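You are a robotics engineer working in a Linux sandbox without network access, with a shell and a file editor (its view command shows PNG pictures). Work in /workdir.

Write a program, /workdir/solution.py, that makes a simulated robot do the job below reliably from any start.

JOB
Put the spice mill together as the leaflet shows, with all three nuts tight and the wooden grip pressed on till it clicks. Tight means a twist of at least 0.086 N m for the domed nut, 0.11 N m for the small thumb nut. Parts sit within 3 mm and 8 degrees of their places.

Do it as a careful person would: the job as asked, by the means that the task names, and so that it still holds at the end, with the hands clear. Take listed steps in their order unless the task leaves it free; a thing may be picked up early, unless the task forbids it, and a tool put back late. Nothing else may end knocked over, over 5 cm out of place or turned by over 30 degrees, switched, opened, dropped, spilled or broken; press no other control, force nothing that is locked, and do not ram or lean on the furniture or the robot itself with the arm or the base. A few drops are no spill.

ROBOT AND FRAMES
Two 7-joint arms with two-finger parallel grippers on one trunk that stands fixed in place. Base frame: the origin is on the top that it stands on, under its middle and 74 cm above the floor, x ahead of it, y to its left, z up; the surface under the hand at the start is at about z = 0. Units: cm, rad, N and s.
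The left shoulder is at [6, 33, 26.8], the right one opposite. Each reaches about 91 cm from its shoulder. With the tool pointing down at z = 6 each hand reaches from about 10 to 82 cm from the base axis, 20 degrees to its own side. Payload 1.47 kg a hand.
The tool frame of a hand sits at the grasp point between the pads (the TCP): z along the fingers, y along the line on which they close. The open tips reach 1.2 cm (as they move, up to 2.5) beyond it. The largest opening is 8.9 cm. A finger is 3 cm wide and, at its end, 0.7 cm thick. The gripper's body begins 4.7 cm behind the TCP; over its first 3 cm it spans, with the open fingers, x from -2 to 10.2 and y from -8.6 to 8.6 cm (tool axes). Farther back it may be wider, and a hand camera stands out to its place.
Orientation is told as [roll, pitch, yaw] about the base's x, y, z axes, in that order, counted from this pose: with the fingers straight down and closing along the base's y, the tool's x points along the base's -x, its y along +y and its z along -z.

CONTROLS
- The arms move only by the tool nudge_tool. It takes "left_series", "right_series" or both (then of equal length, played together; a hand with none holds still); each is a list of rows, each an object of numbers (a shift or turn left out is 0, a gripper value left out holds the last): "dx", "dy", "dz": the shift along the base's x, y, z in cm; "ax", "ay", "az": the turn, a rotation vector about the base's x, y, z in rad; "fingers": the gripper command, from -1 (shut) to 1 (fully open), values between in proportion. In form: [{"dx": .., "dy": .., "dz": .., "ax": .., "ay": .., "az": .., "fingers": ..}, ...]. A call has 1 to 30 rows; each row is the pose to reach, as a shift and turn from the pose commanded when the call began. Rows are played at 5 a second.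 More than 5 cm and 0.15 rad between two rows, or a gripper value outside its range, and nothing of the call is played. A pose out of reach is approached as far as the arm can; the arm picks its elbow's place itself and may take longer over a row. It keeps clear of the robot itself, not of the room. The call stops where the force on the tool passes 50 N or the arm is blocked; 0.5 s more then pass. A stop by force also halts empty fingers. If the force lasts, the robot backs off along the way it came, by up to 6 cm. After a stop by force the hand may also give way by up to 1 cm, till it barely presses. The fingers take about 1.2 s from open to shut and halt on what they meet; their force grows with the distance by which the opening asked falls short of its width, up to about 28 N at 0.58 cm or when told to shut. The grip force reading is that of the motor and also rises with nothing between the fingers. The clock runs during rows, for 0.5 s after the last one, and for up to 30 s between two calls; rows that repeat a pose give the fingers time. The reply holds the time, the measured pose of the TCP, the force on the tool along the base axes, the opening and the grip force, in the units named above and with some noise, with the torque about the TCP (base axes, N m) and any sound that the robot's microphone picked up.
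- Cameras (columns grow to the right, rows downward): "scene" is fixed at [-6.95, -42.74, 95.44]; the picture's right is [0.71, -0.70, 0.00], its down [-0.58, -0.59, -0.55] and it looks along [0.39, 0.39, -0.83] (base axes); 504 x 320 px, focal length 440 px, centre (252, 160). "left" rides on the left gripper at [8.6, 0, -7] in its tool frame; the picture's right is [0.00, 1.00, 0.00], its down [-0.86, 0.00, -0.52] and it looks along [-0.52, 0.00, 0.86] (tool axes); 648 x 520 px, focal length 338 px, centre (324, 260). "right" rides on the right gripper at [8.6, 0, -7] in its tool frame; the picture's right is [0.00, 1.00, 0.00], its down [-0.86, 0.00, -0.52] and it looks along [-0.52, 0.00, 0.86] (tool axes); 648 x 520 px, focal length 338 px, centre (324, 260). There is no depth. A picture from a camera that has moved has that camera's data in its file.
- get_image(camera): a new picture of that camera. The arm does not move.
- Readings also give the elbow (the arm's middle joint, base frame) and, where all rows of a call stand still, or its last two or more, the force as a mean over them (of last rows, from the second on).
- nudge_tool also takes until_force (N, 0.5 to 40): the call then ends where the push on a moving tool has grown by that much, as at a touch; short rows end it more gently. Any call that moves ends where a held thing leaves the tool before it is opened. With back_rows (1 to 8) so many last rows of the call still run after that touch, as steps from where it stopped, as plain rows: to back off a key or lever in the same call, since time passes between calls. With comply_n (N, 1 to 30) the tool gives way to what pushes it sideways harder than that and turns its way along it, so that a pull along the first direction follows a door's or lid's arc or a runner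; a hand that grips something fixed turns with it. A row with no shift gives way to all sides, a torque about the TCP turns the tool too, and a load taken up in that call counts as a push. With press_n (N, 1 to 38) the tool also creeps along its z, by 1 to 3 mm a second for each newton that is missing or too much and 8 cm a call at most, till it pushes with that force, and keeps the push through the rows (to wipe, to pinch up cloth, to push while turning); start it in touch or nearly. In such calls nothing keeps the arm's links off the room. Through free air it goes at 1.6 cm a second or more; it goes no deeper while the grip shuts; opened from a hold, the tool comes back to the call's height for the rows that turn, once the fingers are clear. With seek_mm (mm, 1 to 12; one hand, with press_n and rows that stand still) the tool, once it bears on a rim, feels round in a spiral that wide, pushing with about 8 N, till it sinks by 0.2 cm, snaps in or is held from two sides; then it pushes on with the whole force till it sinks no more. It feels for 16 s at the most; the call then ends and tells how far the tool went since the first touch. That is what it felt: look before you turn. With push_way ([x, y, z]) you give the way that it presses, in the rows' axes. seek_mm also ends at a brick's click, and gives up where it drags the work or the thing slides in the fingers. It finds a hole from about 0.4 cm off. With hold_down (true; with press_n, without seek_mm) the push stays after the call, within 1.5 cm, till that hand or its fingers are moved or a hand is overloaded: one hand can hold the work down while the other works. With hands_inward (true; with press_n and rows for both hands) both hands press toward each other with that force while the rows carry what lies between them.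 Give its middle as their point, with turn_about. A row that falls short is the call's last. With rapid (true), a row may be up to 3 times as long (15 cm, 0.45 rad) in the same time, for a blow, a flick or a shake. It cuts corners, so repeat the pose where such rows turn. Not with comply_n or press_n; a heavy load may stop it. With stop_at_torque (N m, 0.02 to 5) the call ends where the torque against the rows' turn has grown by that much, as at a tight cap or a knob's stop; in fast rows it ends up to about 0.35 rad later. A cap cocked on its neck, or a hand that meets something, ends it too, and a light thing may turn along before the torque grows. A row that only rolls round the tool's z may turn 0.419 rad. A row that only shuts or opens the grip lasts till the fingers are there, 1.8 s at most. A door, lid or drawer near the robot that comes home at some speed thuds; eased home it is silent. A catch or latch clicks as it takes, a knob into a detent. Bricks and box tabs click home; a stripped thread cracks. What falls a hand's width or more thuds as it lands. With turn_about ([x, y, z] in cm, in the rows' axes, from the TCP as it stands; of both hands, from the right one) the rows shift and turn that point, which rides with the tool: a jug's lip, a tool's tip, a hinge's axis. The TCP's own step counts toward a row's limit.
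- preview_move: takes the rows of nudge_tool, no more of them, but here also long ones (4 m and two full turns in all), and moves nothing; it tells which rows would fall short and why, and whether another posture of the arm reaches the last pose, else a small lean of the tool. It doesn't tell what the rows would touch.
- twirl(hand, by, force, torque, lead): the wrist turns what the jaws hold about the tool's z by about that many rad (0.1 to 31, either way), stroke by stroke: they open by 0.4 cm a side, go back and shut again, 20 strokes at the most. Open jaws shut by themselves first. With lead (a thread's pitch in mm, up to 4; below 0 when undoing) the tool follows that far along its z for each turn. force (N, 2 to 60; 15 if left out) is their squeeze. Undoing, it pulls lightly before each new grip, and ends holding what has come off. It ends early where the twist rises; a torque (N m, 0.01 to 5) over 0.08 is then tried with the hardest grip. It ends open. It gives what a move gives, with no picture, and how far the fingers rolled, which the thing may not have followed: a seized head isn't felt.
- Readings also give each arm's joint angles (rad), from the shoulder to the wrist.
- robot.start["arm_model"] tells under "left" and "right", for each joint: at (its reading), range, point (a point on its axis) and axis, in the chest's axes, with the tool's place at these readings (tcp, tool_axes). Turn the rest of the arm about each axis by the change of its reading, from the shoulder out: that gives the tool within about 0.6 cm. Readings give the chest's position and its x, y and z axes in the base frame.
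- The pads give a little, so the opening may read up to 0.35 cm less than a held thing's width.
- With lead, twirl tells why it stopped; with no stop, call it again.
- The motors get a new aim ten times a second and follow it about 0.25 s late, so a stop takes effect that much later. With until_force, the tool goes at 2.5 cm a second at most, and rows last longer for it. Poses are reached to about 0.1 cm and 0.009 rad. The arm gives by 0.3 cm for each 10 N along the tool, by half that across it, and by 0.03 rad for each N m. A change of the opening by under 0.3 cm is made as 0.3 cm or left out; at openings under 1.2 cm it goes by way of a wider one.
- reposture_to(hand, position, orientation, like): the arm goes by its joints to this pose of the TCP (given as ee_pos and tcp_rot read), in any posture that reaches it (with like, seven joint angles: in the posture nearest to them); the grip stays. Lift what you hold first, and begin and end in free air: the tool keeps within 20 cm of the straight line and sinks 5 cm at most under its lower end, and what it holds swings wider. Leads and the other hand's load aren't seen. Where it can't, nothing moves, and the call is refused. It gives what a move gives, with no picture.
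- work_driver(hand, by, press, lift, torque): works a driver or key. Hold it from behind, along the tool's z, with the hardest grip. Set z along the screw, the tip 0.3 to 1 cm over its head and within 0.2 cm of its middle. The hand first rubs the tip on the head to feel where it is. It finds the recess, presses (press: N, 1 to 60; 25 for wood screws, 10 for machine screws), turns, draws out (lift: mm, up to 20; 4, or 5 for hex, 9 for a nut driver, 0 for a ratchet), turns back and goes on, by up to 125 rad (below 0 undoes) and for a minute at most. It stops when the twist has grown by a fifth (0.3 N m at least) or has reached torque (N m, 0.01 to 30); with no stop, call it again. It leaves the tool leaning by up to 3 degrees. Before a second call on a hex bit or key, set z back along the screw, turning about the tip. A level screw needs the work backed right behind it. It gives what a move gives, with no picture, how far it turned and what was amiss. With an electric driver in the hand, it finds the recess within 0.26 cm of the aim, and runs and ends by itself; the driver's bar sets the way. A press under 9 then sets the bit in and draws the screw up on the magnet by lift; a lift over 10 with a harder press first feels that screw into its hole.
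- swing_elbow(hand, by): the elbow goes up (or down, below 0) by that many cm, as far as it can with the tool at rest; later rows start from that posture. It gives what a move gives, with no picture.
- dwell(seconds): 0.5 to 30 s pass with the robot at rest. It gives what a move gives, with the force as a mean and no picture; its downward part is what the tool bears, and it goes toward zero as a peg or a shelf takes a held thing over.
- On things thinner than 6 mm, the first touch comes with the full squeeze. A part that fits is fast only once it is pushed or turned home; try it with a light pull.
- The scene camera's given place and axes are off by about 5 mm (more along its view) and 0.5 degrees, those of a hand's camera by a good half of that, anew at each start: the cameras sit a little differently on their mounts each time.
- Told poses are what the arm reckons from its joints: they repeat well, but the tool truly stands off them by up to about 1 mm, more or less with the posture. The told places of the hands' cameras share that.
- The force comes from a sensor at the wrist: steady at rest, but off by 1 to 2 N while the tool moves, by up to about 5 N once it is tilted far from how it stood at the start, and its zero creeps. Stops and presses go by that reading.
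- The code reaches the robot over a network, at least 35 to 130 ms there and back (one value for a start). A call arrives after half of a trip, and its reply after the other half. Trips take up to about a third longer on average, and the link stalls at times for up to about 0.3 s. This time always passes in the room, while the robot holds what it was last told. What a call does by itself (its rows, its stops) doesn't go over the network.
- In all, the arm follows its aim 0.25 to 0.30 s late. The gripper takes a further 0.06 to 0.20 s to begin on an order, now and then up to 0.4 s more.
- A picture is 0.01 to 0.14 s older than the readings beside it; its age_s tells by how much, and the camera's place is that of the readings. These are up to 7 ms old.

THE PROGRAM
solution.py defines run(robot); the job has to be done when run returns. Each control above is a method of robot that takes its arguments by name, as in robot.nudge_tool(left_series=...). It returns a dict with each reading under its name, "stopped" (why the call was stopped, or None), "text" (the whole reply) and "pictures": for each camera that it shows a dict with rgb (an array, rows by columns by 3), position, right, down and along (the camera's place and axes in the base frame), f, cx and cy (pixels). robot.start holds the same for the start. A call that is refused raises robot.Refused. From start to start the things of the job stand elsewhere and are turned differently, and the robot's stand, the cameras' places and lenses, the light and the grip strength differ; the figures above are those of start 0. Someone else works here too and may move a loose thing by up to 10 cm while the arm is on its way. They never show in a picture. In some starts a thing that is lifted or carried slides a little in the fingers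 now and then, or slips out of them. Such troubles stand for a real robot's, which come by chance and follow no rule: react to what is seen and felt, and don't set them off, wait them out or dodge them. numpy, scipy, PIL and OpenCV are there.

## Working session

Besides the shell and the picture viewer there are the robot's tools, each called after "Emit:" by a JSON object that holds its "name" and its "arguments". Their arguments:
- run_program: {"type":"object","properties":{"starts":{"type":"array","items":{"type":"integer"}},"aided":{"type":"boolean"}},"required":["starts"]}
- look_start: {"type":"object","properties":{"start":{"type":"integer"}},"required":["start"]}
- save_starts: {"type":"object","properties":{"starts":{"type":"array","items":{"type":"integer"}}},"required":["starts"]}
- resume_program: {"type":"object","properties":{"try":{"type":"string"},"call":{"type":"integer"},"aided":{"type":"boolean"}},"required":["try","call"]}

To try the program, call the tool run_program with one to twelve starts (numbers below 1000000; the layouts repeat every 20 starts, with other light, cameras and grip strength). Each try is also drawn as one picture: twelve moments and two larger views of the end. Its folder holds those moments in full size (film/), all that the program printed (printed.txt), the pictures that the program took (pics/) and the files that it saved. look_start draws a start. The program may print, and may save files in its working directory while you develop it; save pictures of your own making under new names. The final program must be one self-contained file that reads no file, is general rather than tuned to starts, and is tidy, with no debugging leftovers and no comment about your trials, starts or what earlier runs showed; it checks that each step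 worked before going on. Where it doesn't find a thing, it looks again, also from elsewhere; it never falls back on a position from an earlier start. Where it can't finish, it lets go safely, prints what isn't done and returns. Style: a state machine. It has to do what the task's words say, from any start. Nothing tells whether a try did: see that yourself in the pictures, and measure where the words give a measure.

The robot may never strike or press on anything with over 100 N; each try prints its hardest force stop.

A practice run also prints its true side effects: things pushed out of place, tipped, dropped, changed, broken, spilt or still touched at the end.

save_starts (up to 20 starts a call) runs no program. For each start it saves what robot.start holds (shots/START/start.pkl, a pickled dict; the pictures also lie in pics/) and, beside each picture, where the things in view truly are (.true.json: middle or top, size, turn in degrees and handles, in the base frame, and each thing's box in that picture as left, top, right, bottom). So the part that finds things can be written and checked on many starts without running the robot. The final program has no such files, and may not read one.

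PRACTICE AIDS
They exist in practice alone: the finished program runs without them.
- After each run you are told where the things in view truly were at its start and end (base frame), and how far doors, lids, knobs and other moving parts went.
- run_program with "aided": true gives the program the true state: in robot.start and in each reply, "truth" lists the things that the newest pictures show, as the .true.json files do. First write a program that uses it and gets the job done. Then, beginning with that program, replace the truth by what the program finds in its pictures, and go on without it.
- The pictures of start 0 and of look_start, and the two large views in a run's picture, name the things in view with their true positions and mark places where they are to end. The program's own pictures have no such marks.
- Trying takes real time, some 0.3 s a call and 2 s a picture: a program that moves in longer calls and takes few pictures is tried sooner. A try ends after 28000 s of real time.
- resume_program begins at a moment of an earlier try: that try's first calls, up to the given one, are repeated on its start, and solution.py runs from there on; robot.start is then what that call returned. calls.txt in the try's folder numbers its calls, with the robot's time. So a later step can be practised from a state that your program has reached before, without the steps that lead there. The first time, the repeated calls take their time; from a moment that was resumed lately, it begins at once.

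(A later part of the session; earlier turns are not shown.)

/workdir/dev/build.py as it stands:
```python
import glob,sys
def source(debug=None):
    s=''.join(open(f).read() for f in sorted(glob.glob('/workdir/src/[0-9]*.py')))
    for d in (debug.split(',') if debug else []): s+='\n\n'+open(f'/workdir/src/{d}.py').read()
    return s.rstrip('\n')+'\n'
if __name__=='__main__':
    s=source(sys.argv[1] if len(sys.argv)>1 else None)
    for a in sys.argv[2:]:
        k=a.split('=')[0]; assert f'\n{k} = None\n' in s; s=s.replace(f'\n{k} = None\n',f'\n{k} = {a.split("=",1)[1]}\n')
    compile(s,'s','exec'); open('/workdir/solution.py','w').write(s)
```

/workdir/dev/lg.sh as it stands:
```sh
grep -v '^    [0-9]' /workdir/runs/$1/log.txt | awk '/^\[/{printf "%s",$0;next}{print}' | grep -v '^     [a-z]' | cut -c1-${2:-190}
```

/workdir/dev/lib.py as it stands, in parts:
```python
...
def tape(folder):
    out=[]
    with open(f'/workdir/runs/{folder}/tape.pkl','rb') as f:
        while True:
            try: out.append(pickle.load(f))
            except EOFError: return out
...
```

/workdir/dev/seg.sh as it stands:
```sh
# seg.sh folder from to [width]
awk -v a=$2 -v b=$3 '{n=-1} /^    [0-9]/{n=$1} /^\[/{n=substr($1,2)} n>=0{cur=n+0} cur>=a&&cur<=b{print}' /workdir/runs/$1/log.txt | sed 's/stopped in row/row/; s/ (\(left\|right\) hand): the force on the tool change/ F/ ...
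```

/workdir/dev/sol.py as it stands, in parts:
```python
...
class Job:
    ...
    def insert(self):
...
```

```bash
cd /workdir; bash dev/seg.sh 028_start23 243 330 200 | sed -n 18,75p
```

```text
254 r 2  p 20.91,-15.81,8.74 r -0.01,-0.01,-0.18 w 3.87 F 0.4,-0.7,0.3 Tz -0.020
256 r 3  p 21.00,-15.67,8.85 r 0.00,-0.00,-0.19 w 3.87 F 0.1,-0.6,0.2 Tz -0.020
257 r 19 uf=4 p 20.92,-15.67,4.27 r 0.00,-0.00,-0.19 w 3.87 F 0.1,-0.6,0.6 Tz -0.020
258 r 2  p 20.92,-15.68,4.25 r 0.01,0.00,-0.19 w 2.16 F 0.5,-0.6,0.3 Tz -0.020
259 r 11 uf=12 p 20.99,-15.72,7.79 r 0.01,0.00,-0.19 w 2.16 F 0.3,-0.4,-0.3 Tz -0.020
  => CARRY cpu 0.1 left thumb nut at [ 21.01 -15.71   5.34] tilt 0 yaw -116 | err [0.11 0.09 3.54] tilt 0 yaw 220
[259 516s] CARRY left thumb nut
260 r 6  p 20.93,-15.74,16.05 r 0.00,0.00,-0.19 w 2.16 F 0.2,-0.4,-0.3 Tz -0.020
261 r reposture_to  p 36.08,18.71,23.52 r 0.00,0.00,-0.65 w 2.16 F 0.7,-0.9,0.2 Tz -0.020
262 l 2  p 19.98,55.00,32.06 r 0.00,0.00,-2.15 w 0.00 F -0.1,0.0,0.4 Tz -0.010
263 l reposture_to  p 42.29,29.22,22.86 r -0.00,-0.63,-2.10 w 0.00 F -1.2,-2.5,-0.5 Tz -0.040
  => LINE_UP cpu 0.4 left thumb nut at [36.1  18.68 21.17] tilt 0 yaw -142 | err [0.   0.08 0.07] tilt 0 yaw 192
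[265 524s] LINE_UP left thumb nut
266 r 3  p 35.98,18.61,23.53 r 0.00,0.00,-0.65 w 2.16 F 0.4,-0.2,-0.2 Tz -0.020
267 r 26 uf=3 p 36.01,18.70,13.43 r 0.00,0.00,-0.65 w 2.16 F 0.1,0.0,0.1 Tz -0.020
270 r 3  p 36.02,18.72,13.46 r -0.00,-0.01,-0.65 w 2.16 F 0.4,0.0,0.1 Tz -0.010
  => INSERT cpu 0.2 left thumb nut at [36.09 18.68 11.1 ] tilt 0 yaw -142 | err [0.09 0.08 0.1 ] tilt 0 yaw 192
[270 534s] INSERT left thumb nut
271 r 12 uf=3 p 36.07,18.78,12.42 r -0.00,-0.01,-0.65 w 2.16 F -0.4,-0.2,0.1 Tz -0.020 STOP row 9 Fd
  => START_THREAD cpu 0.0 left thumb nut at [36.14 18.74 10.06] tilt 0 yaw -142 | err [ 0.14  0.14 -0.94] tilt 0 yaw 192
[271 536s] START_THREAD left thumb nut
272 r 18 press_n=4 p 36.15,18.74,12.39 r -0.01,-0.01,-2.70 w 2.16 F -2.7,-1.6,3.5 Tz 0.000
273 r 3  p 36.14,18.74,12.39 r -0.00,-0.01,-2.70 w 2.16 F -0.4,-0.3,0.3 Tz -0.020
274 r 3  p 36.15,18.75,12.39 r -0.00,-0.01,-2.69 w 2.16 F -2.0,-0.7,-3.9 Tz -0.010
  => SCREW cpu 0.0 left thumb nut at [36.08 18.69 10.03] tilt 1 yaw 100 | err [ 0.08  0.09 -0.97] tilt 0 yaw 192
[274 543s] SCREW left thumb nut
275 r 8  p 36.07,18.76,12.61 r -0.00,0.01,-0.66 w 2.16 F -2.1,-1.1,-0.1 Tz 0.000
276 r 5 sat=0.1 p 36.11,18.71,12.49 r 0.01,-0.00,-2.00 w 2.16 F -1.0,-0.4,0.1 Tz -0.030 STOP row 5 (right hand): the torque grew by the amount
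277 r 4  p 36.11,18.72,12.49 r 0.01,-0.01,-2.06 w 2.16 F 0.2,-2.8,0.3 Tz -0.010
278 r 4  p 36.11,18.72,12.49 r 0.01,-0.01,-2.12 w 2.16 F 0.5,-3.3,0.4 Tz 0.000
279 r 4  p 36.11,18.73,12.49 r 0.01,-0.01,-2.18 w 2.16 F 0.1,-3.5,0.0 Tz 0.000
280 r 4  p 36.11,18.73,12.49 r 0.01,-0.00,-2.24 w 2.16 F 0.4,-3.5,0.3 Tz -0.010
281 r 4  p 36.12,18.73,12.49 r 0.01,-0.00,-2.29 w 2.16 F 0.7,-3.5,0.3 Tz 0.000
282 r 4  p 36.12,18.73,12.49 r 0.00,-0.01,-2.36 w 2.16 F 0.0,-3.2,-0.1 Tz 0.000
283 r 4  p 36.11,18.73,12.49 r 0.01,-0.00,-2.41 w 2.13 F 0.7,-3.4,0.1 Tz 0.000
284 r 4  p 36.12,18.74,12.49 r 0.01,-0.00,-2.48 w 2.13 F 1.2,-3.4,0.1 Tz -0.010
285 r 8  p 36.12,18.71,12.45 r 0.00,0.00,-0.65 w 2.19 F 1.5,1.0,-0.2 Tz 0.000
286 r 5 sat=0.1 p 36.11,18.71,12.48 r 0.00,0.00,-2.70 w 2.19 F -0.3,-0.1,0.0 Tz -0.040
287 r 8  p 36.16,18.71,12.55 r -0.01,-0.00,-0.65 w 2.19 F 1.5,-1.3,0.2 Tz 0.000
288 r 5 sat=0.1 p 36.11,18.70,12.51 r 0.00,0.00,-2.70 w 2.19 F -1.7,-2.9,2.8 Tz 0.000
289 r 8  p 36.07,18.70,12.27 r 0.00,0.00,-0.65 w 2.16 F 0.5,0.8,0.3 Tz 0.000
290 r 5 sat=0.1 p 36.07,18.71,12.18 r 0.00,-0.00,-2.70 w 2.16 F -2.1,-0.6,0.2 Tz -0.020
291 r 8  p 36.07,18.72,12.50 r 0.00,0.00,-0.65 w 2.13 F -2.3,1.0,0.6 Tz -0.020
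292 r 5 sat=0.1 p 36.11,18.71,12.47 r -0.00,0.00,-2.70 w 2.13 F -1.7,-0.9,3.9 Tz 0.000
293 r 8  p 36.07,18.72,12.06 r 0.01,-0.01,-0.65 w 2.13 F 0.4,-0.1,0.1 Tz 0.000
294 nudge_tool REFUSED row 1 steps farther than a row can; nothing moved
  => TROUBLE refused: row 1 steps farther than a row can; nothing moved cpu 0.1 left thumb nut at [36.08 18.69 10.03] tilt 1 yaw 100 | err [ 0.08  0.09 -0.97] tilt 0 yaw 192
[294 582s] RECOVER left thumb nut
295 l 2  p 42.61,29.36,23.08 r 0.00,-0.63,-2.10 w 0.81 F -0.7,-2.1,-0.5 Tz -0.030
296 l 11 uf=8 p 42.55,29.35,28.07 r 0.01,-0.63,-2.10 w 0.81 F -1.0,-2.3,-0.7 Tz -0.020
297 r 2  p 36.08,18.69,12.10 r 0.01,-0.01,-0.65 w 2.91 F 0.1,-0.6,-0.1 Tz -0.020
298 r 10 uf=8 p 36.07,18.61,17.10 r 0.01,-0.01,-0.65 w 2.91 F 0.0,-0.4,0.1 Tz -0.030
  => SCREW cpu 0.0 left thumb nut at [36.08 18.69 10.03] tilt 1 yaw 100 | err [ 0.08  0.09 -0.97] tilt 0 yaw 192
[298 590s] SCREW left thumb nut
299 r 4  p 36.06,18.61,22.01 r 0.01,-0.01,-0.65 w 2.91 F 0.2,-0.2,0.3 Tz -0.020
300 r reposture_to  p 36.10,18.62,22.01 r -0.00,-0.00,-0.66 w 2.91 F 0.3,-0.5,0.1 Tz -0.020
301 r 4  p 36.09,18.70,17.44 r 0.00,-0.00,-0.65 w 2.91 F 0.7,-0.3,-0.1 Tz -0.020
302 r 2  p 36.06,18.72,17.44 r 0.00,0.00,-0.65 w 3.63 F 0.4,-0.6,-0.2 Tz -0.020
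```

```bash
cd /workdir; grep -H "TROUBLE" runs/028_*/log.txt | grep -v "steps farther" | sed 's/runs.028_//; s/.log.txt:  => TROUBLE//' | cut -c1-210 | awk '{k=$1 $2 $3 $4 $5; if (c[k]++<2) print}'; echo; grep -H -B1 "START_THREAD cpu" runs/028_*/log.txt | grep "=> START" | sed 's/runs.028_//; s/.log.txt:  => START_THREAD cpu ...//' | cut -c1-100
```

```text
start20 the hopper is not seen in the hand cpu 0.5 hopper at [38.64  3.5  12.62] tilt 0 yaw 2 | err [-0.36 -0.2  -0.08] tilt 12 yaw 3
start20 the hopper is not seen in the hand cpu 0.8 hopper at [39.08  3.6  22.6 ] tilt 0 yaw 172 | err [ 0.48  0.2  -0.1 ] tilt 12 yaw 173
start20 the right thumb nut slipped out cpu 0.1 right thumb nut at [ 26.21 -29.9   16.09] tilt 0 yaw 157 | err [ 1.000e-02 -0.000e+00  1.429e+01] tilt 0 yaw 164
start20 the right thumb nut is not seen in the hand cpu 0.2 right thumb nut at [37.98 -2.68 11.12] tilt 0 yaw 143 | err [-0.42  0.32 -0.48] tilt 1 yaw 99
start20 the right arm fell short cpu 0.0 grip at [37.81 -4.69 18.02] tilt 3 yaw -78 | err [-0.09  0.01 -0.28] tilt 1 yaw 152
start20 the grip touched too early cpu 0.0 grip at [37.83 -4.93 23.33] tilt 3 yaw 161 | err [-0.07 -0.43 -0.27] tilt 5 yaw 161
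start20 the grip touched too early cpu 0.0 grip at [39.22 -4.86 22.41] tilt 1 yaw 167 | err [ 1.52  0.24 -1.29] tilt 5 yaw 161
start20 the grip slipped out cpu 0.1 grip at [38.97 -4.92 25.93] tilt 1 yaw -43 | err [1.27 0.18 2.23] tilt 5 yaw 161
start20 the fingers met something beside the grip cpu 0.1 grip at [22.27 -4.46  1.54] tilt 113 yaw 130 | err [-0.13  0.04  0.04] tilt 113 yaw 134
start20 the fingers met something beside the grip cpu 0.1 grip at [22.3  -4.47  1.42] tilt 112 yaw 131 | err [-0.    0.03 -0.08] tilt 113 yaw 133
start20 the grip slipped out cpu 0.1 grip at [30.1  -5.77 24.25] tilt 41 yaw 108 | err [ 7.8  -1.37 22.75] tilt 113 yaw 133
start25 the fingers met something beside the ring cpu 0.1 ring at [43.32 31.59  1.8 ] tilt 0 yaw 62 | err [-0.08 -0.11  0.  ] tilt 0 yaw 64
start25 the fingers met something beside the ring cpu 0.1 ring at [43.33 31.54  1.8 ] tilt 0 yaw 62 | err [-0.07 -0.16  0.  ] tilt 0 yaw 64
start25 the right thumb nut is not seen in the hand cpu 0.6 right thumb nut at [39.7  -4.6  21.16] tilt 0 yaw -168 | err [ 0.2  -0.1  -0.04] tilt 1 yaw -16
start29 the fingers did not close on the right thumb nut cpu 0.1 right thumb nut at [19.06 -1.    1.  ] tilt 0 yaw -160 | err [ 0.06  0.   -0.  ] tilt 0 yaw 168
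start30 the left arm did not get there: stopped (left hand): the force on the tool passed its limit at 61 N (the readings are from after the stop) (hand on the other arm); the commanded pose is now the measured
start34 refused: it found no way there; nothing moved cpu 0.0 left thumb nut at [ 14.39 -23.67  25.66] tilt 180 yaw -91 | err [-0.11 -0.07 24.66] tilt 180 yaw 225
start34 refused: it found no way there; nothing moved cpu 0.1 left thumb nut at [18.9  -1.08 25.63] tilt 180 yaw -88 | err [-0.1  -0.08 24.63] tilt 180 yaw -90
start34 the fingers did not close on the left thumb nut cpu 0.2 left thumb nut at [18.9  -6.91  1.  ] tilt 0 yaw -157 | err [-0.1  -0.01  0.  ] tilt 0 yaw 134
start36 the ring is not seen in the hand cpu 0.3 ring at [31.4   9.33 10.82] tilt 0 yaw -7 | err [-0.    0.23  0.62] tilt 17 yaw 0
start37 the left hand was stopped: stopped in row 8 (left hand): the held thing left the tool; the commanded pose is now the measured one cpu 0.0 ring at [35.86 15.69 19.44] tilt 0 yaw 3 | err [-0.04  0.09 17.6
start37 the ring slipped out cpu 0.0 ring at [39.09  0.45 22.85] tilt 0 yaw 7 | err [  3.19 -15.15  21.05] tilt 0 yaw 186
start38 the left arm fell short cpu 0.1 drawer at [ 24.41 -17.85  25.1 ] tilt 0 yaw -1 | err [ -1.19 -18.35  22.7 ] tilt 0 yaw 0
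start38 the left arm fell short cpu 0.0 drawer at [ 24.42 -17.82  25.01] tilt 0 yaw -2 | err [ -1.18 -18.32  22.61] tilt 0 yaw 0
start38 the spindle slipped out cpu 0.0 spindle at [ 37.74 -16.55  22.71] tilt 0 yaw 79 | err [ -3.76 -15.85  15.31] tilt 0 yaw 0
start38 no way to grasp the spindle cpu 16.7 spindle at [48.47  0.55  0.56] tilt 91 yaw -1 | err [11.37 13.75 -7.24] tilt 90 yaw 210
start38 no way to grasp the spindle cpu 17.4 spindle at [48.98  3.28  0.65] tilt 90 yaw -0 | err [11.88 16.48 -7.15] tilt 90 yaw 210

start20 left thumb nut at [39.43 10.71 10.53] tilt 0 yaw 5 | err [-0.27  0.21 -0.17] tilt 0 yaw 238
start20 right thumb nut at [37.96 -2.77 10.35] tilt 0 yaw 144 | err [-0.04  0.03 -0.85] tilt 1 yaw 9
start20 right thumb nut at [37.89 -2.69 10.26] tilt 0 yaw -112 | err [-0.21  0.11 -0.84] tilt 1 yaw 
start20 right thumb nut at [37.92 -2.7  10.25] tilt 0 yaw -111 | err [-0.08  0.1  -1.05] tilt 3 yaw 
start20 domed nut at [38.38  3.91 19.18] tilt 0 yaw 127 | err [-0.02 -0.19 -0.62] tilt 0 yaw 154
start23 left thumb nut at [36.14 18.74 10.06] tilt 0 yaw -142 | err [ 0.14  0.14 -0.94] tilt 0 yaw 1
start23 right thumb nut at [34.76  5.08 10.07] tilt 0 yaw 53 | err [ 0.16 -0.02 -0.93] tilt 1 yaw -6
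start23 domed nut at [35.37 11.62 19.22] tilt 0 yaw -113 | err [-0.03 -0.08 -0.68] tilt 0 yaw 160
start25 left thumb nut at [40.09  9.03 10.14] tilt 0 yaw -3 | err [ 0.09  0.03 -0.76] tilt 0 yaw 133
start25 right thumb nut at [39.62 -4.62 10.39] tilt 0 yaw -167 | err [-0.18  0.18 -0.81] tilt 1 yaw 
start25 right thumb nut at [39.64 -4.7  10.39] tilt 0 yaw -168 | err [-0.16  0.1  -0.91] tilt 1 yaw 
start25 right thumb nut at [39.47 -4.61 10.35] tilt 0 yaw -167 | err [-0.33  0.09 -0.85] tilt 0 yaw 
start25 right thumb nut at [39.57 -4.7  10.06] tilt 0 yaw -168 | err [-0.23 -0.2  -1.14] tilt 5 yaw 
start25 right thumb nut at [39.59 -4.71 10.03] tilt 0 yaw -167 | err [-0.21 -0.11 -1.07] tilt 6 yaw 
start25 right thumb nut at [39.61 -4.72 10.79] tilt 0 yaw -167 | err [-0.09 -0.32 -0.21] tilt 6 yaw 
start29 left thumb nut at [36.21  1.97 10.75] tilt 0 yaw -118 | err [ 0.11  0.17 -0.25] tilt 2 yaw -
start29 right thumb nut at [ 37.53 -11.44  10.06] tilt 0 yaw 140 | err [ 0.23 -0.14 -0.94] tilt 0 ya
start30 left thumb nut at [31.82  9.55 10.08] tilt 0 yaw 110 | err [-0.18  0.15 -0.82] tilt 1 yaw 23
start30 right thumb nut at [30.03 -3.8  10.21] tilt 0 yaw -23 | err [-0.07  0.1  -0.59] tilt 3 yaw 2
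start33 left thumb nut at [33.72  8.86 10.75] tilt 0 yaw 97 | err [-0.08  0.16 -0.15] tilt 3 yaw 11
start34 left thumb nut at [35.13  9.42 10.07] tilt 0 yaw 94 | err [-0.17 -0.08 -1.03] tilt 0 yaw -27
start34 right thumb nut at [36.49 -4.07 10.42] tilt 0 yaw -160 | err [-0.01  0.03 -0.48] tilt 1 yaw 
start37 left thumb nut at [40.15  7.44 10.  ] tilt 0 yaw 111 | err [ 0.05  0.14 -1.  ] tilt 0 yaw 17
```

```bash
cd /workdir; bash dev/seg.sh 028_start29 268 312 170 | grep -v "^\[" ; echo; bash dev/seg.sh 028_start33 285 312 170 | grep -v "^\["
```

```text
268 r 19 uf=4 p 21.07,4.07,3.44 r 0.00,-0.00,-1.87 w 3.88 F 0.1,-0.4,-0.1 Tz 0.010
269 r 2  p 21.07,4.07,3.45 r 0.00,-0.00,-1.88 w 2.13 F 0.2,-0.4,-0.3 Tz 0.000
270 r 11 uf=12 p 20.97,4.06,6.91 r 0.00,-0.00,-1.88 w 2.13 F 0.2,-0.6,-1.1 Tz -0.010
  => CARRY cpu 0.1 left thumb nut at [20.97  4.06  4.46] tilt 0 yaw 163 | err [0.07 0.06 3.46] tilt 0 yaw 268
271 r 6  p 21.00,4.00,16.02 r 0.00,-0.00,-1.88 w 2.13 F 0.0,-0.5,-0.5 Tz 0.000
272 r reposture_to  p 36.16,1.92,23.63 r 0.00,-0.00,-0.49 w 2.13 F 0.0,-0.1,-0.7 Tz 0.000
273 l 2  p 19.98,54.96,31.97 r -0.00,0.00,-2.15 w 0.00 F 0.4,-0.7,0.3 Tz 0.000
274 l reposture_to  p 42.32,12.51,22.88 r 0.00,-0.63,-2.10 w 0.00 F 0.6,0.0,0.5 Tz -0.050
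  => LINE_UP cpu 0.4 left thumb nut at [36.21  1.92 21.22] tilt 0 yaw -118 | err [0.01 0.12 0.02] tilt 2 yaw -13
277 r 3  p 36.14,1.95,23.60 r -0.00,0.00,-0.49 w 2.13 F 0.0,-1.1,-0.6 Tz -0.010
278 r 26 uf=3 p 36.13,1.85,13.42 r -0.00,0.00,-0.49 w 2.13 F 0.1,-0.7,-0.1 Tz 0.010
281 r 3  p 36.36,1.79,13.33 r -0.01,0.01,-0.49 w 2.13 F 0.3,-0.3,-0.7 Tz 0.000
  => INSERT cpu 0.2 left thumb nut at [36.22  1.96 11.16] tilt 0 yaw -118 | err [0.12 0.16 0.16] tilt 2 yaw -13
282 r 13 uf=3 p 36.35,1.80,12.92 r -0.01,0.01,-0.49 w 2.13 F -0.1,-0.6,0.6 Tz 0.000 STOP row 5 Fd
  => START_THREAD cpu 0.0 left thumb nut at [36.21  1.97 10.75] tilt 0 yaw -118 | err [ 0.11  0.17 -0.25] tilt 2 yaw -13
283 r 18 press_n=4 p 36.12,1.88,12.39 r -0.00,0.01,-2.53 w 2.13 F 2.2,-1.7,3.3 Tz 0.020
284 r 3  p 36.12,1.88,12.40 r -0.00,0.01,-2.53 w 2.13 F 3.5,0.0,-0.9 Tz 0.010
285 r 3  p 36.10,1.88,12.40 r -0.00,0.01,-2.53 w 2.13 F 4.1,1.1,-2.7 Tz 0.010
  => SCREW cpu 0.0 left thumb nut at [36.34  1.91 10.22] tilt 0 yaw 125 | err [ 0.24  0.11 -0.78] tilt 2 yaw -13
286 r 8  p 36.01,1.96,12.86 r -0.01,0.00,-0.49 w 2.20 F 0.1,-2.0,0.6 Tz 0.010
287 r 5 sat=0.1 p 36.00,2.18,12.83 r 0.01,0.00,-1.98 w 2.20 F 1.5,0.7,-0.1 Tz 0.150 STOP row 5 (right hand): the torque grew by the amount
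288 r 4  p 35.91,2.20,12.84 r 0.03,-0.00,-2.02 w 2.20 F -0.4,2.2,-0.5 Tz 0.640
289 r 2  p 35.80,2.27,12.88 r 0.02,-0.00,-2.02 w 3.08 F -3.6,2.6,0.8 Tz 0.460
290 r 5  p 35.98,2.10,17.84 r 0.01,-0.00,-2.04 w 3.08 F 0.2,-0.4,-0.4 Tz 0.000
  => CHECK cpu 0.0 left thumb nut at [36.18  1.98  9.51] tilt 0 yaw -118 | err [ 0.08  0.18 -1.49] tilt 2 yaw -13
291 l 2  p 42.52,12.48,22.89 r 0.01,-0.63,-2.10 w 0.00 F 0.4,0.4,0.4 Tz -0.030
292 l 7  p 42.53,12.50,34.03 r 0.01,-0.63,-2.10 w 0.00 F 0.3,0.1,0.1 Tz -0.040
293 l reposture_to  p 45.10,1.91,33.99 r 0.00,-0.63,3.14 w 0.00 F 0.4,-0.3,-0.3 Tz -0.040
294 l 8  p 45.02,2.00,20.47 r -0.01,-0.63,-3.13 w 0.00 F 0.1,-0.6,0.6 Tz -0.070
297 l 6  p 45.02,1.99,28.07 r -0.00,-0.63,-3.13 w 0.00 F 0.2,-0.5,0.4 Tz -0.060
298 l reposture_to  p 44.58,37.06,33.27 r -0.09,-0.28,-2.63 w 0.00 F 0.3,-0.6,-0.1 Tz -0.040
299 l reposture_to  p 20.12,55.00,31.91 r -0.00,0.00,-2.15 w 0.00 F -0.1,-0.9,0.1 Tz -0.020
  => SCREW cpu 0.8 left thumb nut at [35.97  2.14  9.99] tilt 0 yaw -115 | err [0.07 0.04 0.09] tilt 0 yaw 161
300 r 4  p 35.98,2.10,22.02 r 0.01,-0.00,-2.04 w 3.08 F -0.1,-0.6,-0.2 Tz -0.010
301 r reposture_to  p 35.91,2.13,21.98 r -0.00,-0.00,-0.43 w 3.08 F 0.3,-0.8,-0.1 Tz -0.010
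302 r 4  p 35.98,2.08,17.45 r 0.00,0.01,-0.44 w 3.08 F 0.0,-0.7,-0.3 Tz 0.000
303 r 2  p 35.98,2.08,17.45 r 0.00,0.00,-0.44 w 3.67 F 0.1,-0.8,-0.3 Tz 0.000
304 r 21 uf=4 p 36.00,2.20,12.43 r 0.00,0.01,-0.44 w 3.67 F 0.1,-0.5,-0.2 Tz 0.000
305 r 4  p 35.97,2.08,12.45 r -0.00,0.00,-0.44 w 2.20 F -1.6,-2.6,0.9 Tz 0.010
306 r 5 sat=0.1 p 35.88,2.10,12.40 r 0.01,-0.01,-2.48 w 2.17 F -2.6,-4.1,1.5 Tz 0.020
307 r 8  p 35.98,2.09,12.46 r 0.00,0.01,-0.43 w 2.17 F 1.0,-1.4,-0.7 Tz -0.010
308 r 5 sat=0.1 p 35.88,2.10,12.43 r -0.00,-0.00,-2.48 w 2.17 F -2.2,-1.9,1.0 Tz 0.020
309 r 8  p 35.96,2.08,12.31 r 0.00,0.00,-0.43 w 2.13 F 1.0,1.3,-0.4 Tz 0.010
310 r 5 sat=0.1 p 35.87,2.08,12.28 r -0.00,-0.00,-2.48 w 2.13 F -2.2,-0.9,-0.5 Tz 0.000
311 r 8  p 36.00,2.05,12.46 r 0.01,0.00,-0.43 w 2.13 F 2.3,0.6,-0.2 Tz 0.010
312 r 5 sat=0.1 p 35.86,2.05,12.43 r -0.01,-0.00,-2.48 w 2.13 F -1.5,-2.2,3.5 Tz 0.010

286 r 3  p 33.06,21.99,8.77 r 0.00,0.00,-1.71 w 3.89 F 0.0,0.0,-0.2 Tz 0.000
287 r 19 uf=4 p 33.08,22.01,4.31 r 0.00,0.00,-1.71 w 3.89 F -0.1,0.1,-0.3 Tz 0.000
288 r 2  p 33.07,22.01,4.32 r 0.00,0.00,-1.72 w 2.20 F -0.4,0.3,-0.1 Tz 0.000
289 r 11 uf=12 p 33.08,22.01,7.79 r 0.00,0.00,-1.72 w 2.20 F -0.3,0.1,-1.0 Tz -0.010
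  => CARRY cpu 0.1 left thumb nut at [33.08 21.98  5.27] tilt 0 yaw 21 | err [ 0.08 -0.02  3.47] tilt 0 yaw -65
290 r reposture_to  p 33.63,8.62,23.67 r 0.00,-0.00,-0.41 w 2.20 F -0.5,0.2,-1.1 Tz -0.010
291 l 2  p 20.05,55.03,32.01 r 0.00,0.00,-2.15 w 0.00 F 0.0,-0.3,0.2 Tz 0.020
292 l reposture_to  p 39.90,19.35,22.81 r 0.00,-0.63,-2.10 w 0.00 F 0.7,-1.6,-0.1 Tz -0.120
  => LINE_UP cpu 0.4 left thumb nut at [33.47  8.7  21.36] tilt 0 yaw 97 | err [-0.13  0.1   0.16] tilt 3 yaw 11
295 r 3  p 33.85,8.77,23.64 r 0.00,-0.00,-0.40 w 2.20 F -0.3,0.3,-0.9 Tz 0.000
296 r 26 uf=3 p 33.80,8.68,13.41 r -0.00,-0.00,-0.40 w 2.20 F -0.2,0.2,-0.5 Tz 0.000
299 r 3  p 33.90,8.68,13.36 r 0.01,0.00,-0.41 w 2.20 F -0.5,0.0,-0.8 Tz 0.000
  => INSERT cpu 0.2 left thumb nut at [33.7   8.82 11.13] tilt 0 yaw 97 | err [-0.1   0.12  0.23] tilt 3 yaw 11
300 r 12 uf=3 p 33.92,8.72,12.98 r 0.01,0.00,-0.41 w 2.20 F -0.3,0.1,0.1 Tz -0.010 STOP row 5 Fd
  => START_THREAD cpu 0.0 left thumb nut at [33.72  8.86 10.75] tilt 0 yaw 97 | err [-0.08  0.16 -0.15] tilt 3 yaw 11
301 r 18 press_n=4 p 33.61,8.77,12.44 r 0.01,0.01,-2.45 w 2.16 F -0.2,-0.3,3.5 Tz 0.010
302 r 3  p 33.61,8.77,12.44 r 0.01,0.01,-2.45 w 2.16 F 2.1,0.5,2.3 Tz -0.020
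303 r 3  p 33.61,8.76,12.44 r 0.01,0.01,-2.45 w 2.16 F 3.5,2.2,-1.5 Tz -0.020
304 r 3  p 33.47,8.76,12.45 r 0.01,0.00,-2.45 w 2.16 F 2.5,3.0,-4.4 Tz 0.010
  => SCREW cpu 0.0 left thumb nut at [33.83  8.9  10.21] tilt 0 yaw -21 | err [ 0.03  0.2  -0.69] tilt 3 yaw 11
305 r 8  p 36.94,6.59,12.26 r -0.12,-0.01,-1.66 w 2.88 F 0.6,-1.3,-2.2 Tz -0.010 STOP row 6 (left hand): the force on the tool passed i
306 nudge_tool REFUSED row 1 steps farther than a row can; nothing moved
  => TROUBLE refused: row 1 steps farther than a row can; nothing moved cpu 0.0 left thumb nut at [33.83  8.9  10.21] tilt 0 yaw -21 | err [ 0.03  0.2  -0.69] tilt 3 yaw 
307 l 2  p 37.59,19.06,22.41 r -0.04,-0.65,-2.11 w 0.79 F -1.8,-1.0,-0.4 Tz -0.180
308 l 10 uf=8 p 37.78,19.04,27.39 r -0.04,-0.65,-2.11 w 0.79 F 0.9,-1.5,-0.6 Tz -0.150
309 r 2  p 37.11,6.63,12.41 r -0.07,0.00,-1.61 w 3.67 F -0.1,0.0,-0.5 Tz 0.010
310 r 11 uf=8 p 37.50,6.46,17.16 r -0.07,-0.01,-1.61 w 3.67 F -0.5,-1.5,-5.4 Tz 0.020
  => SCREW cpu 0.0 left thumb nut at [33.83  8.9  10.21] tilt 0 yaw -21 | err [ 0.03  0.2  -0.69] tilt 3 yaw 11
311 r 7  p 37.53,6.60,28.31 r -0.07,0.00,-1.61 w 3.67 F -0.5,0.2,-0.5 Tz 0.000
312 r reposture_to  p 33.79,8.85,28.05 r 0.00,0.00,-0.40 w 3.67 F -0.3,0.0,-0.3 Tz 0.000
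```

```bash
cd /workdir; bash dev/seg.sh 028_start20 1100 1135 170 | cut -c1-170; echo; bash dev/seg.sh 028_start23 795 830 170; python - <<'E'
import sys; sys.path.insert(0,'dev')
from lib import *
for e in tape('028_start20'):
    if e[0]>1100 and 'out of reach' in e[3].get('text',''): print(e[0], e[3]['text'][:700], e[3]['right_joint angles']); break
E
```

```text
1100 r 8 uf=3 p 36.93,-2.81,21.65 r -0.06,0.97,1.99 w 2.60 F 1.0,-0.7,1.2 Tz -0.070
1103 r 4  p 36.95,-2.67,21.45 r -0.06,1.10,1.98 w 2.60 F 0.7,-0.6,1.0 Tz -0.040
1106 r 3  p 36.95,-2.67,21.43 r -0.08,1.10,1.96 w 2.60 F 1.3,-0.8,1.1 Tz -0.100
  => INSERT cpu 0.8 grip at [37.95 -4.63 20.61] tilt 2 yaw -79 | err [ 0.05  0.07 -0.09] tilt 3 yaw 147
[1106 2008s] INSERT grip
1107 r 19 uf=3 p 36.89,-2.58,20.52 r -0.08,1.10,1.96 w 2.60 F 1.1,-0.1,1.4 Tz -0.070 STOP row 8 Fd
1108 r 10 press_n=4.1 p 36.87,-2.58,20.47 r -0.09,1.10,1.96 w 2.60 F 1.0,0.7,4.1 Tz -0.060
1109 r 12 uf=3 p 36.91,-2.65,18.98 r -0.08,1.10,1.96 w 2.60 F 1.2,-0.6,2.4 Tz -0.100 STOP row 12 F
  => PRESS_ON cpu 0.0 grip at [37.91 -4.6  18.16] tilt 2 yaw -79 | err [ 0.01  0.1  -2.54] tilt 3 yaw 147
[1109 2016s] PRESS_ON grip
1110 r 9 uf=10 p 36.98,-2.64,18.98 r -0.10,1.11,1.94 w 2.60 F 0.9,-0.7,3.2 Tz -0.070 STOP row 8 Fd
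1111 r 11 uf=16 p 37.01,-2.62,18.89 r -0.09,1.11,1.95 w 2.60 F 0.9,-0.7,3.8 Tz -0.090 STOP row 10 F
1112 r 13 uf=22 p 36.90,-2.61,18.78 r -0.11,1.11,1.94 w 2.60 F 0.5,-0.2,4.4 Tz -0.070 STOP row 12 F
  => RELEASE cpu 0.0 grip at [37.92 -4.56 17.97] tilt 3 yaw -78 | err [ 0.02  0.14 -2.73] tilt 3 yaw 147
[1112 2024s] RELEASE grip
1113 r 2  p 36.86,-2.65,18.74 r -0.09,1.10,1.96 w 3.40 F 1.8,0.3,3.9 Tz -0.140
1114 r 7 uf=5 p 36.92,-2.65,21.20 r -0.08,1.10,1.96 w 3.40 F 1.2,-0.8,1.2 Tz -0.100
1115 r 2  p 36.92,-2.65,21.19 r -0.08,1.10,1.96 w 5.41 F 1.2,-0.7,1.2 Tz -0.100
1116 r 4  p 36.92,-2.70,24.25 r -0.08,1.10,1.96 w 5.41 F 1.3,-0.9,0.9 Tz -0.100
  => CHECK cpu 0.0 grip at [37.92 -4.56 17.97] tilt 3 yaw -78 | err [ 0.02  0.14 -2.73] tilt 3 yaw 147
[1116 2030s] CHECK grip
1119 l reposture_to  p 43.19,37.29,32.74 r 0.24,-0.40,-2.35 w 0.00 F -0.8,0.8,0.5 Tz 0.050
1120 l reposture_to  p 20.00,54.96,32.01 r 0.00,0.00,-2.15 w 0.00 F -0.4,1.0,0.7 Tz -0.010
  => PRESS_ON cpu 0.5 grip at [37.81 -4.69 18.02] tilt 3 yaw -78 | err [-0.09  0.01 -0.28] tilt 1 yaw 152
[1120 2034s] PRESS_ON grip
1121 r 12  p 37.77,-4.75,26.28 r -0.00,0.01,1.96 w 5.41 F 0.3,-0.4,-0.1 Tz 0.010
1122 r 2  p 37.75,-4.71,26.27 r 0.00,0.00,1.96 w 0.00 F 0.5,-0.5,0.0 Tz 0.010
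1123 r 23 uf=3 p 37.72,-4.76,22.47 r 0.00,0.00,1.96 w 0.00 F 0.2,-0.6,0.8 Tz 0.000 STOP row 22 F
1124 r 10 uf=14 p 37.81,-4.68,22.47 r 0.00,0.01,1.96 w 0.00 F 0.5,-1.2,2.5 Tz 0.000 STOP row 10 F
1125 r 13 uf=22 p 38.03,-4.74,22.31 r -0.01,0.00,1.96 w 0.00 F 0.1,-6.8,19.4 Tz -0.010 HEARD snap
1126 r 5  p 37.69,-4.76,26.12 r 0.00,0.00,1.96 w 0.00 F 0.4,-0.3,-0.2 Tz 0.000
  => TROUBLE the right arm fell short cpu 0.0 grip at [37.81 -4.69 18.02] tilt 3 yaw -78 | err [-0.09  0.01 -0.28] tilt 1 yaw 152
[1126 2052s] RECOVER grip
1127 r 2  p 37.70,-4.75,26.11 r 0.00,0.00,1.96 w 0.81 F 0.3,-0.3,0.0 Tz 0.010
1128 r 11 uf=8 p 37.69,-4.73,31.13 r 0.00,0.00,1.96 w 0.81 F 0.2,-0.6,0.0 Tz 0.000
  => FIND cpu 0.0 grip at [37.81 -4.69 18.02] tilt 3 yaw -78 | err [-0.09  0.01 -0.28] tilt 1 yaw 152
[1128 2056s] FIND grip
1129 r reposture_to  p 38.54,-7.90,29.58 r 0.00,-0.28,1.74 w 0.81 F -0.3,-0.6,-0.3 Tz -0.010
1130 r 2  p 38.52,-7.91,29.55 r 0.00,-0.28,1.74 w 0.39 F -0.2,-0.4,-0.4 Tz -0.010
1132 r reposture_to  p 41.24,-4.68,29.57 r 0.00,-0.28,-3.14 w 0.39 F 0.1,-0.3,0.2 Tz -0.010
  => CHOOSE cpu 0.9 grip at [38.12 -4.66 18.13] tilt 0 yaw 142 | err [ 0.12  0.04 -0.07] tilt 1 yaw 150
[1133 2061s] CHOOSE grip
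  => GRASP cpu 0.3 left seat True cost 0.0 x 0.0 lean 0.00 aside 0 depth 0.6 open 4.3 drop 0.00
[1133 2061s] GRASP grip
1134 r reposture_to  p 40.86,-38.38,33.22 r -0.07,-0.14,2.66 w 0.39 F 0.0,0.1,-0.2 Tz 0.000
1135 r reposture_to  p 19.97,-55.00,32.01 r -0.00,0.00,2.15 w 0.39 F 0.3,-0.1,-0.3 Tz 0.000

796 r 3  p 36.32,1.82,21.52 r 0.05,0.96,-0.57 w 2.61 F 1.3,-2.0,-0.1 Tz -0.100
  => INSERT cpu 0.6 grip at [34.53  3.11 20.68] tilt 2 yaw 160 | err [ 0.03  0.11 -0.02] tilt 1 yaw -65
[796 1512s] INSERT grip
797 r 19 uf=3 p 36.40,1.80,20.64 r 0.05,0.96,-0.57 w 2.61 F 1.2,-2.4,-0.3 Tz -0.100 STOP row 8 Fd
798 r 10 press_n=2.9 p 36.31,1.87,20.15 r 0.05,0.96,-0.57 w 2.61 F 1.4,-1.7,-0.4 Tz -0.050
799 r 10 uf=3 p 36.41,1.81,19.16 r 0.05,0.96,-0.57 w 2.61 F 1.3,-2.5,0.6 Tz -0.110 STOP row 9 Fd
  => PRESS_ON cpu 0.0 grip at [34.62  3.1  18.32] tilt 2 yaw 160 | err [ 0.12  0.1  -2.38] tilt 1 yaw -65
[799 1519s] PRESS_ON grip
800 r 9 uf=10 p 36.45,1.78,19.11 r 0.06,0.97,-0.56 w 2.61 F 0.9,-2.0,1.3 Tz -0.110 STOP row 8 Fd
801 r 11 uf=16 p 36.57,1.79,18.64 r 0.07,0.97,-0.55 w 2.61 F 0.4,-5.5,12.8 Tz -0.020
802 r 13 uf=22 p 36.56,1.84,17.54 r 0.08,0.97,-0.54 w 2.61 F 0.9,-5.4,16.0 Tz -0.040
  => RELEASE cpu 0.0 grip at [34.77  3.14 16.72] tilt 3 yaw 160 | err [ 0.27  0.14 -3.98] tilt 1 yaw -65
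[802 1527s] RELEASE grip
803 r 2  p 36.62,1.83,17.75 r 0.08,0.97,-0.54 w 3.48 F 1.1,-2.0,-0.4 Tz -0.110
804 r 7 uf=5 p 36.31,1.89,19.31 r 0.06,0.96,-0.56 w 3.48 F 1.2,-1.8,-0.2 Tz -0.100
805 r 2  p 36.31,1.89,19.31 r 0.06,0.96,-0.56 w 5.49 F 1.0,-2.0,-0.5 Tz -0.130
806 r 4  p 36.40,1.82,22.28 r 0.06,0.96,-0.56 w 5.49 F 1.0,-2.0,-0.4 Tz -0.130
  => CHECK cpu 0.0 grip at [34.77  3.14 16.72] tilt 3 yaw 160 | err [ 0.27  0.14 -3.98] tilt 1 yaw -65
[806 1534s] CHECK grip
809 l reposture_to  p 19.94,55.00,31.96 r 0.01,-0.00,-2.15 w 0.00 F -0.5,0.3,0.1 Tz -0.010
  => PRESS_ON cpu 0.5 grip at [34.52  3.09 18.13] tilt 2 yaw 159 | err [ 0.02  0.09 -0.17] tilt 2 yaw -66
[809 1537s] PRESS_ON grip
810 r 11  p 34.48,3.10,26.36 r 0.00,0.00,-0.56 w 5.49 F 0.3,-0.7,-0.2 Tz -0.010
811 r 2  p 34.48,3.10,26.34 r 0.00,0.00,-0.56 w 0.00 F 0.1,-1.1,0.2 Tz -0.010
812 r 23 uf=3 p 34.42,3.11,22.49 r 0.00,0.00,-0.56 w 0.00 F 0.2,-1.3,1.4 Tz -0.010 STOP row 22 F
813 r 10 uf=14 p 34.59,3.16,22.33 r 0.01,0.00,-0.57 w 0.00 F 0.0,-3.3,13.1 Tz -0.010
814 r 13 uf=22 p 34.95,3.08,22.33 r 0.02,-0.01,-0.57 w 0.00 F -0.3,-1.6,3.7 Tz 0.000 STOP row 13 F HEARD snap
815 r 5  p 34.92,3.08,27.20 r 0.02,-0.01,-0.57 w 0.00 F 0.5,-1.1,0.4 Tz -0.010
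  => CHECK cpu 0.0 grip at [34.52  3.09 18.13] tilt 2 yaw 159 | err [ 0.02  0.09 -0.17] tilt 2 yaw -66
[815 1555s] CHECK grip
  => NEXT_PART cpu 0.3 grip at [35.17  3.04 17.77] tilt 4 yaw 164 | err [ 0.07  0.04 -0.33] tilt 2 yaw -64
[816 1555s] NEXT_PART grip
  => FINISH cpu 0.0
817 r reposture_to  p 41.98,-35.06,31.33 r 0.01,-0.00,-2.36 w 0.00 F 0.3,-1.1,-0.2 Tz 0.000
818 r reposture_to  p 20.09,-55.03,31.96 r 0.00,0.00,2.15 w 0.00 F 0.6,-1.0,0.1 Tz -0.010
```

```bash
cd /workdir; bash dev/lg.sh 028_start36 200 | sed -n 3,22p; echo; bash dev/lg.sh 028_start29 200 | grep "right thumb" | sed -n 1,22p; 
```

```text
[29 44s] NEXT_PART   => FIND cpu 0.0
[29 44s] FIND drawer  => CHOOSE cpu 1.5 drawer at [20.49 25.73  2.4 ] tilt 0 yaw -1 | err [-0.11  0.23  0.  ] tilt 0 yaw 0
[34 80s] CHOOSE drawer  => GRASP cpu 6.9 left seat False cost 2.5 x -2.4 lean -0.39 aside 0 depth 0.6 open 7.3 drop 0.00
[34 80s] GRASP drawer  => SET_DOWN cpu 0.1 drawer at [20.5  25.58  5.88] tilt 0 yaw -1 | err [-0.1   0.08  3.48] tilt 0 yaw 0
[41 103s] SET_DOWN drawer  => FIND cpu 0.1 drawer at [17.  10.   1.6] tilt 0 yaw -90 | err [ -3.6 -15.5  -0.8] tilt 0 yaw 0
[48 122s] FIND drawer  => SEARCH cpu 4.1 drawer: unknown
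[63 149s] SEARCH drawer  => FIND cpu 3.4 drawer: unknown
[79 178s] FIND drawer  => SEARCH cpu 0.0 drawer: unknown
[79 178s] SEARCH drawer  => FIND cpu 25.8 drawer at [16.92  9.95  1.69] tilt 1 yaw -90 | err [-0.08  0.05  0.09] tilt 0 yaw -90
[125 253s] FIND drawer  => SEARCH cpu 5.1 drawer: unknown
[136 295s] SEARCH drawer  => FIND cpu 3.0 drawer: unknown
[144 307s] FIND drawer  => SEARCH cpu 0.0 drawer: unknown
[144 307s] SEARCH drawer  => FIND cpu 25.7 drawer at [16.93  9.92  1.6 ] tilt 0 yaw -90 | err [-0.07  0.02  0.  ] tilt 0 yaw -90
[191 389s] FIND drawer  => CHOOSE cpu 1.4 drawer at [17.03  9.78  1.6 ] tilt 0 yaw -90 | err [ 0.03 -0.12  0.  ] tilt 0 yaw -90
[195 414s] CHOOSE drawer  => GRASP cpu 0.6 left seat True cost 1.1 x -2.4 lean -0.20 aside 0.7 depth 0.4 open 7.3 drop 0.00
[195 414s] GRASP drawer  => CARRY cpu 0.2 drawer at [17.12  9.87  5.08] tilt 0 yaw -90 | err [ 0.12 -0.03  3.48] tilt 0 yaw -90
[206 440s] CARRY drawer  => LINE_UP cpu 0.9 drawer at [19.36  6.53 13.11] tilt 0 yaw 2 | err [-0.14 -0.07  0.01] tilt 0 yaw 2
[215 456s] LINE_UP drawer  => SLIDE_IN cpu 0.3 drawer at [19.41  6.5   3.31] tilt 0 yaw 2 | err [-0.09 -0.1   0.01] tilt 0 yaw 2
[220 466s] SLIDE_IN drawer  => PUSH_HOME cpu 0.0 drawer at [26.24  6.76  2.93] tilt 0 yaw 2 | err [ 6.74  0.16 -0.37] tilt 0 yaw 2
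[226 480s] PUSH_HOME drawer  => NEXT_PART cpu 0.1 drawer at [29.82  6.77  2.8 ] tilt 0 yaw 2 | err [-0.08 -0.13  0.  ] tilt 0 yaw 2

[377 715s] FIND right thumb nut  => CHOOSE cpu 1.6 right thumb nut at [ 22.44 -43.91   1.  ] tilt 0 yaw 113 | err [-0.06 -0.01 -0.  ] tilt 0 yaw 86
[384 726s] CHOOSE right thumb nut  => GRASP cpu 4.4 right seat False cost 0.7 x 0.0 lean -0.59 aside 0 depth 0.6 open 3.9 drop 0.00
[384 726s] GRASP right thumb nut  => SET_DOWN cpu 0.1 right thumb nut at [ 22.43 -43.95   4.48] tilt 0 yaw 113 | err [-0.07 -0.05  3.48] tilt 0 yaw 86
[391 745s] SET_DOWN right thumb nut  => FIND cpu 0.1 right thumb nut at [19. -1.  1.] tilt 0 yaw -165 | err [-16.8  -3.1  -8.5] tilt 0 yaw -80
[397 762s] FIND right thumb nut  => CHOOSE cpu 0.8 right thumb nut at [19.1  -0.99  1.  ] tilt 0 yaw -160 | err [ 0.1   0.01 -0.  ] tilt 0 yaw 168
[404 770s] CHOOSE right thumb nut  => GRASP cpu 0.2 left seat True cost 0.1 x 0.0 lean 0.00 aside 0 depth 0.6 open 3.9 drop 0.00
[404 770s] GRASP right thumb nut  => TROUBLE the fingers did not close on the right thumb nut cpu 0.1 right thumb nut at [19.06 -1.    1.  ] tilt 0 yaw -160 | err [ 0.06  0.   -0.  ] tilt 0 yaw 168
[415 793s] RECOVER right thumb nut  => FIND cpu 0.0 right thumb nut at [19.06 -1.    1.  ] tilt 0 yaw -160 | err [ 0.06  0.   -0.  ] tilt 0 yaw 168
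[417 797s] FIND right thumb nut  => CHOOSE cpu 1.7 right thumb nut at [19.07 -7.13  1.  ] tilt 180 yaw 49 | err [ 0.07 -0.03  0.  ] tilt 180 yaw -58
[424 804s] CHOOSE right thumb nut  => GRASP cpu 8.1 left seat False cost 5.1 x 0.0 lean 2.55 aside -0.4 depth -0.05 open 2.9 drop 0.00
[424 804s] GRASP right thumb nut  => SET_DOWN cpu 0.1 right thumb nut at [19.1  -7.05  4.56] tilt 179 yaw 49 | err [0.1  0.05 3.56] tilt 180 yaw -58
[433 829s] SET_DOWN right thumb nut  => FIND cpu 0.1 right thumb nut at [31.   14.    1.88] tilt 90 yaw -45 | err [-4.8  11.9  -7.62] tilt 0 yaw -80
[439 846s] FIND right thumb nut  => CHOOSE cpu 1.6 right thumb nut at [31.11 13.92  1.85] tilt 89 yaw -132 | err [ 0.01  0.02 -0.05] tilt 90 yaw 227
[446 856s] CHOOSE right thumb nut  => GRASP cpu 0.6 left seat False cost 3.4 x 0.0 lean 0.79 aside 0.4 depth 0.25 open 3.9 drop 0.00
[446 856s] GRASP right thumb nut  => SET_DOWN cpu 0.1 right thumb nut at [31.21 13.74  5.38] tilt 89 yaw -121 | err [ 0.11 -0.16  3.48] tilt 90 yaw 227
[455 874s] SET_DOWN right thumb nut  => FIND cpu 0.0 right thumb nut at [19.  5.  1.] tilt 0 yaw -135 | err [-12.1  -8.9  -0.9] tilt 90 yaw 227
[461 889s] FIND right thumb nut  => CHOOSE cpu 0.7 right thumb nut at [19.08  4.99  1.  ] tilt 0 yaw 166 | err [ 0.08 -0.01  0.  ] tilt 0 yaw 236
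[466 896s] CHOOSE right thumb nut  => GRASP cpu 0.5 left seat True cost 1.2 x 0.0 lean 0.00 aside 0 depth 0.6 open 3.9 drop 0.00
[466 896s] GRASP right thumb nut  => CARRY cpu 0.1 right thumb nut at [19.1   4.95  4.58] tilt 0 yaw 166 | err [ 0.1  -0.05  3.58] tilt 0 yaw 236
[473 910s] CARRY right thumb nut  => LINE_UP cpu 0.6 right thumb nut at [ 37.55 -11.41  21.23] tilt 0 yaw 140 | err [ 0.15 -0.01  0.03] tilt 0 yaw 210
[479 918s] LINE_UP right thumb nut  => INSERT cpu 0.2 right thumb nut at [ 37.53 -11.3   11.11] tilt 0 yaw 140 | err [0.23 0.   0.11] tilt 0 yaw 210
[484 927s] INSERT right thumb nut  => START_THREAD cpu 0.0 right thumb nut at [ 37.53 -11.44  10.06] tilt 0 yaw 140 | err [ 0.23 -0.14 -0.94] tilt 0 yaw 210
```

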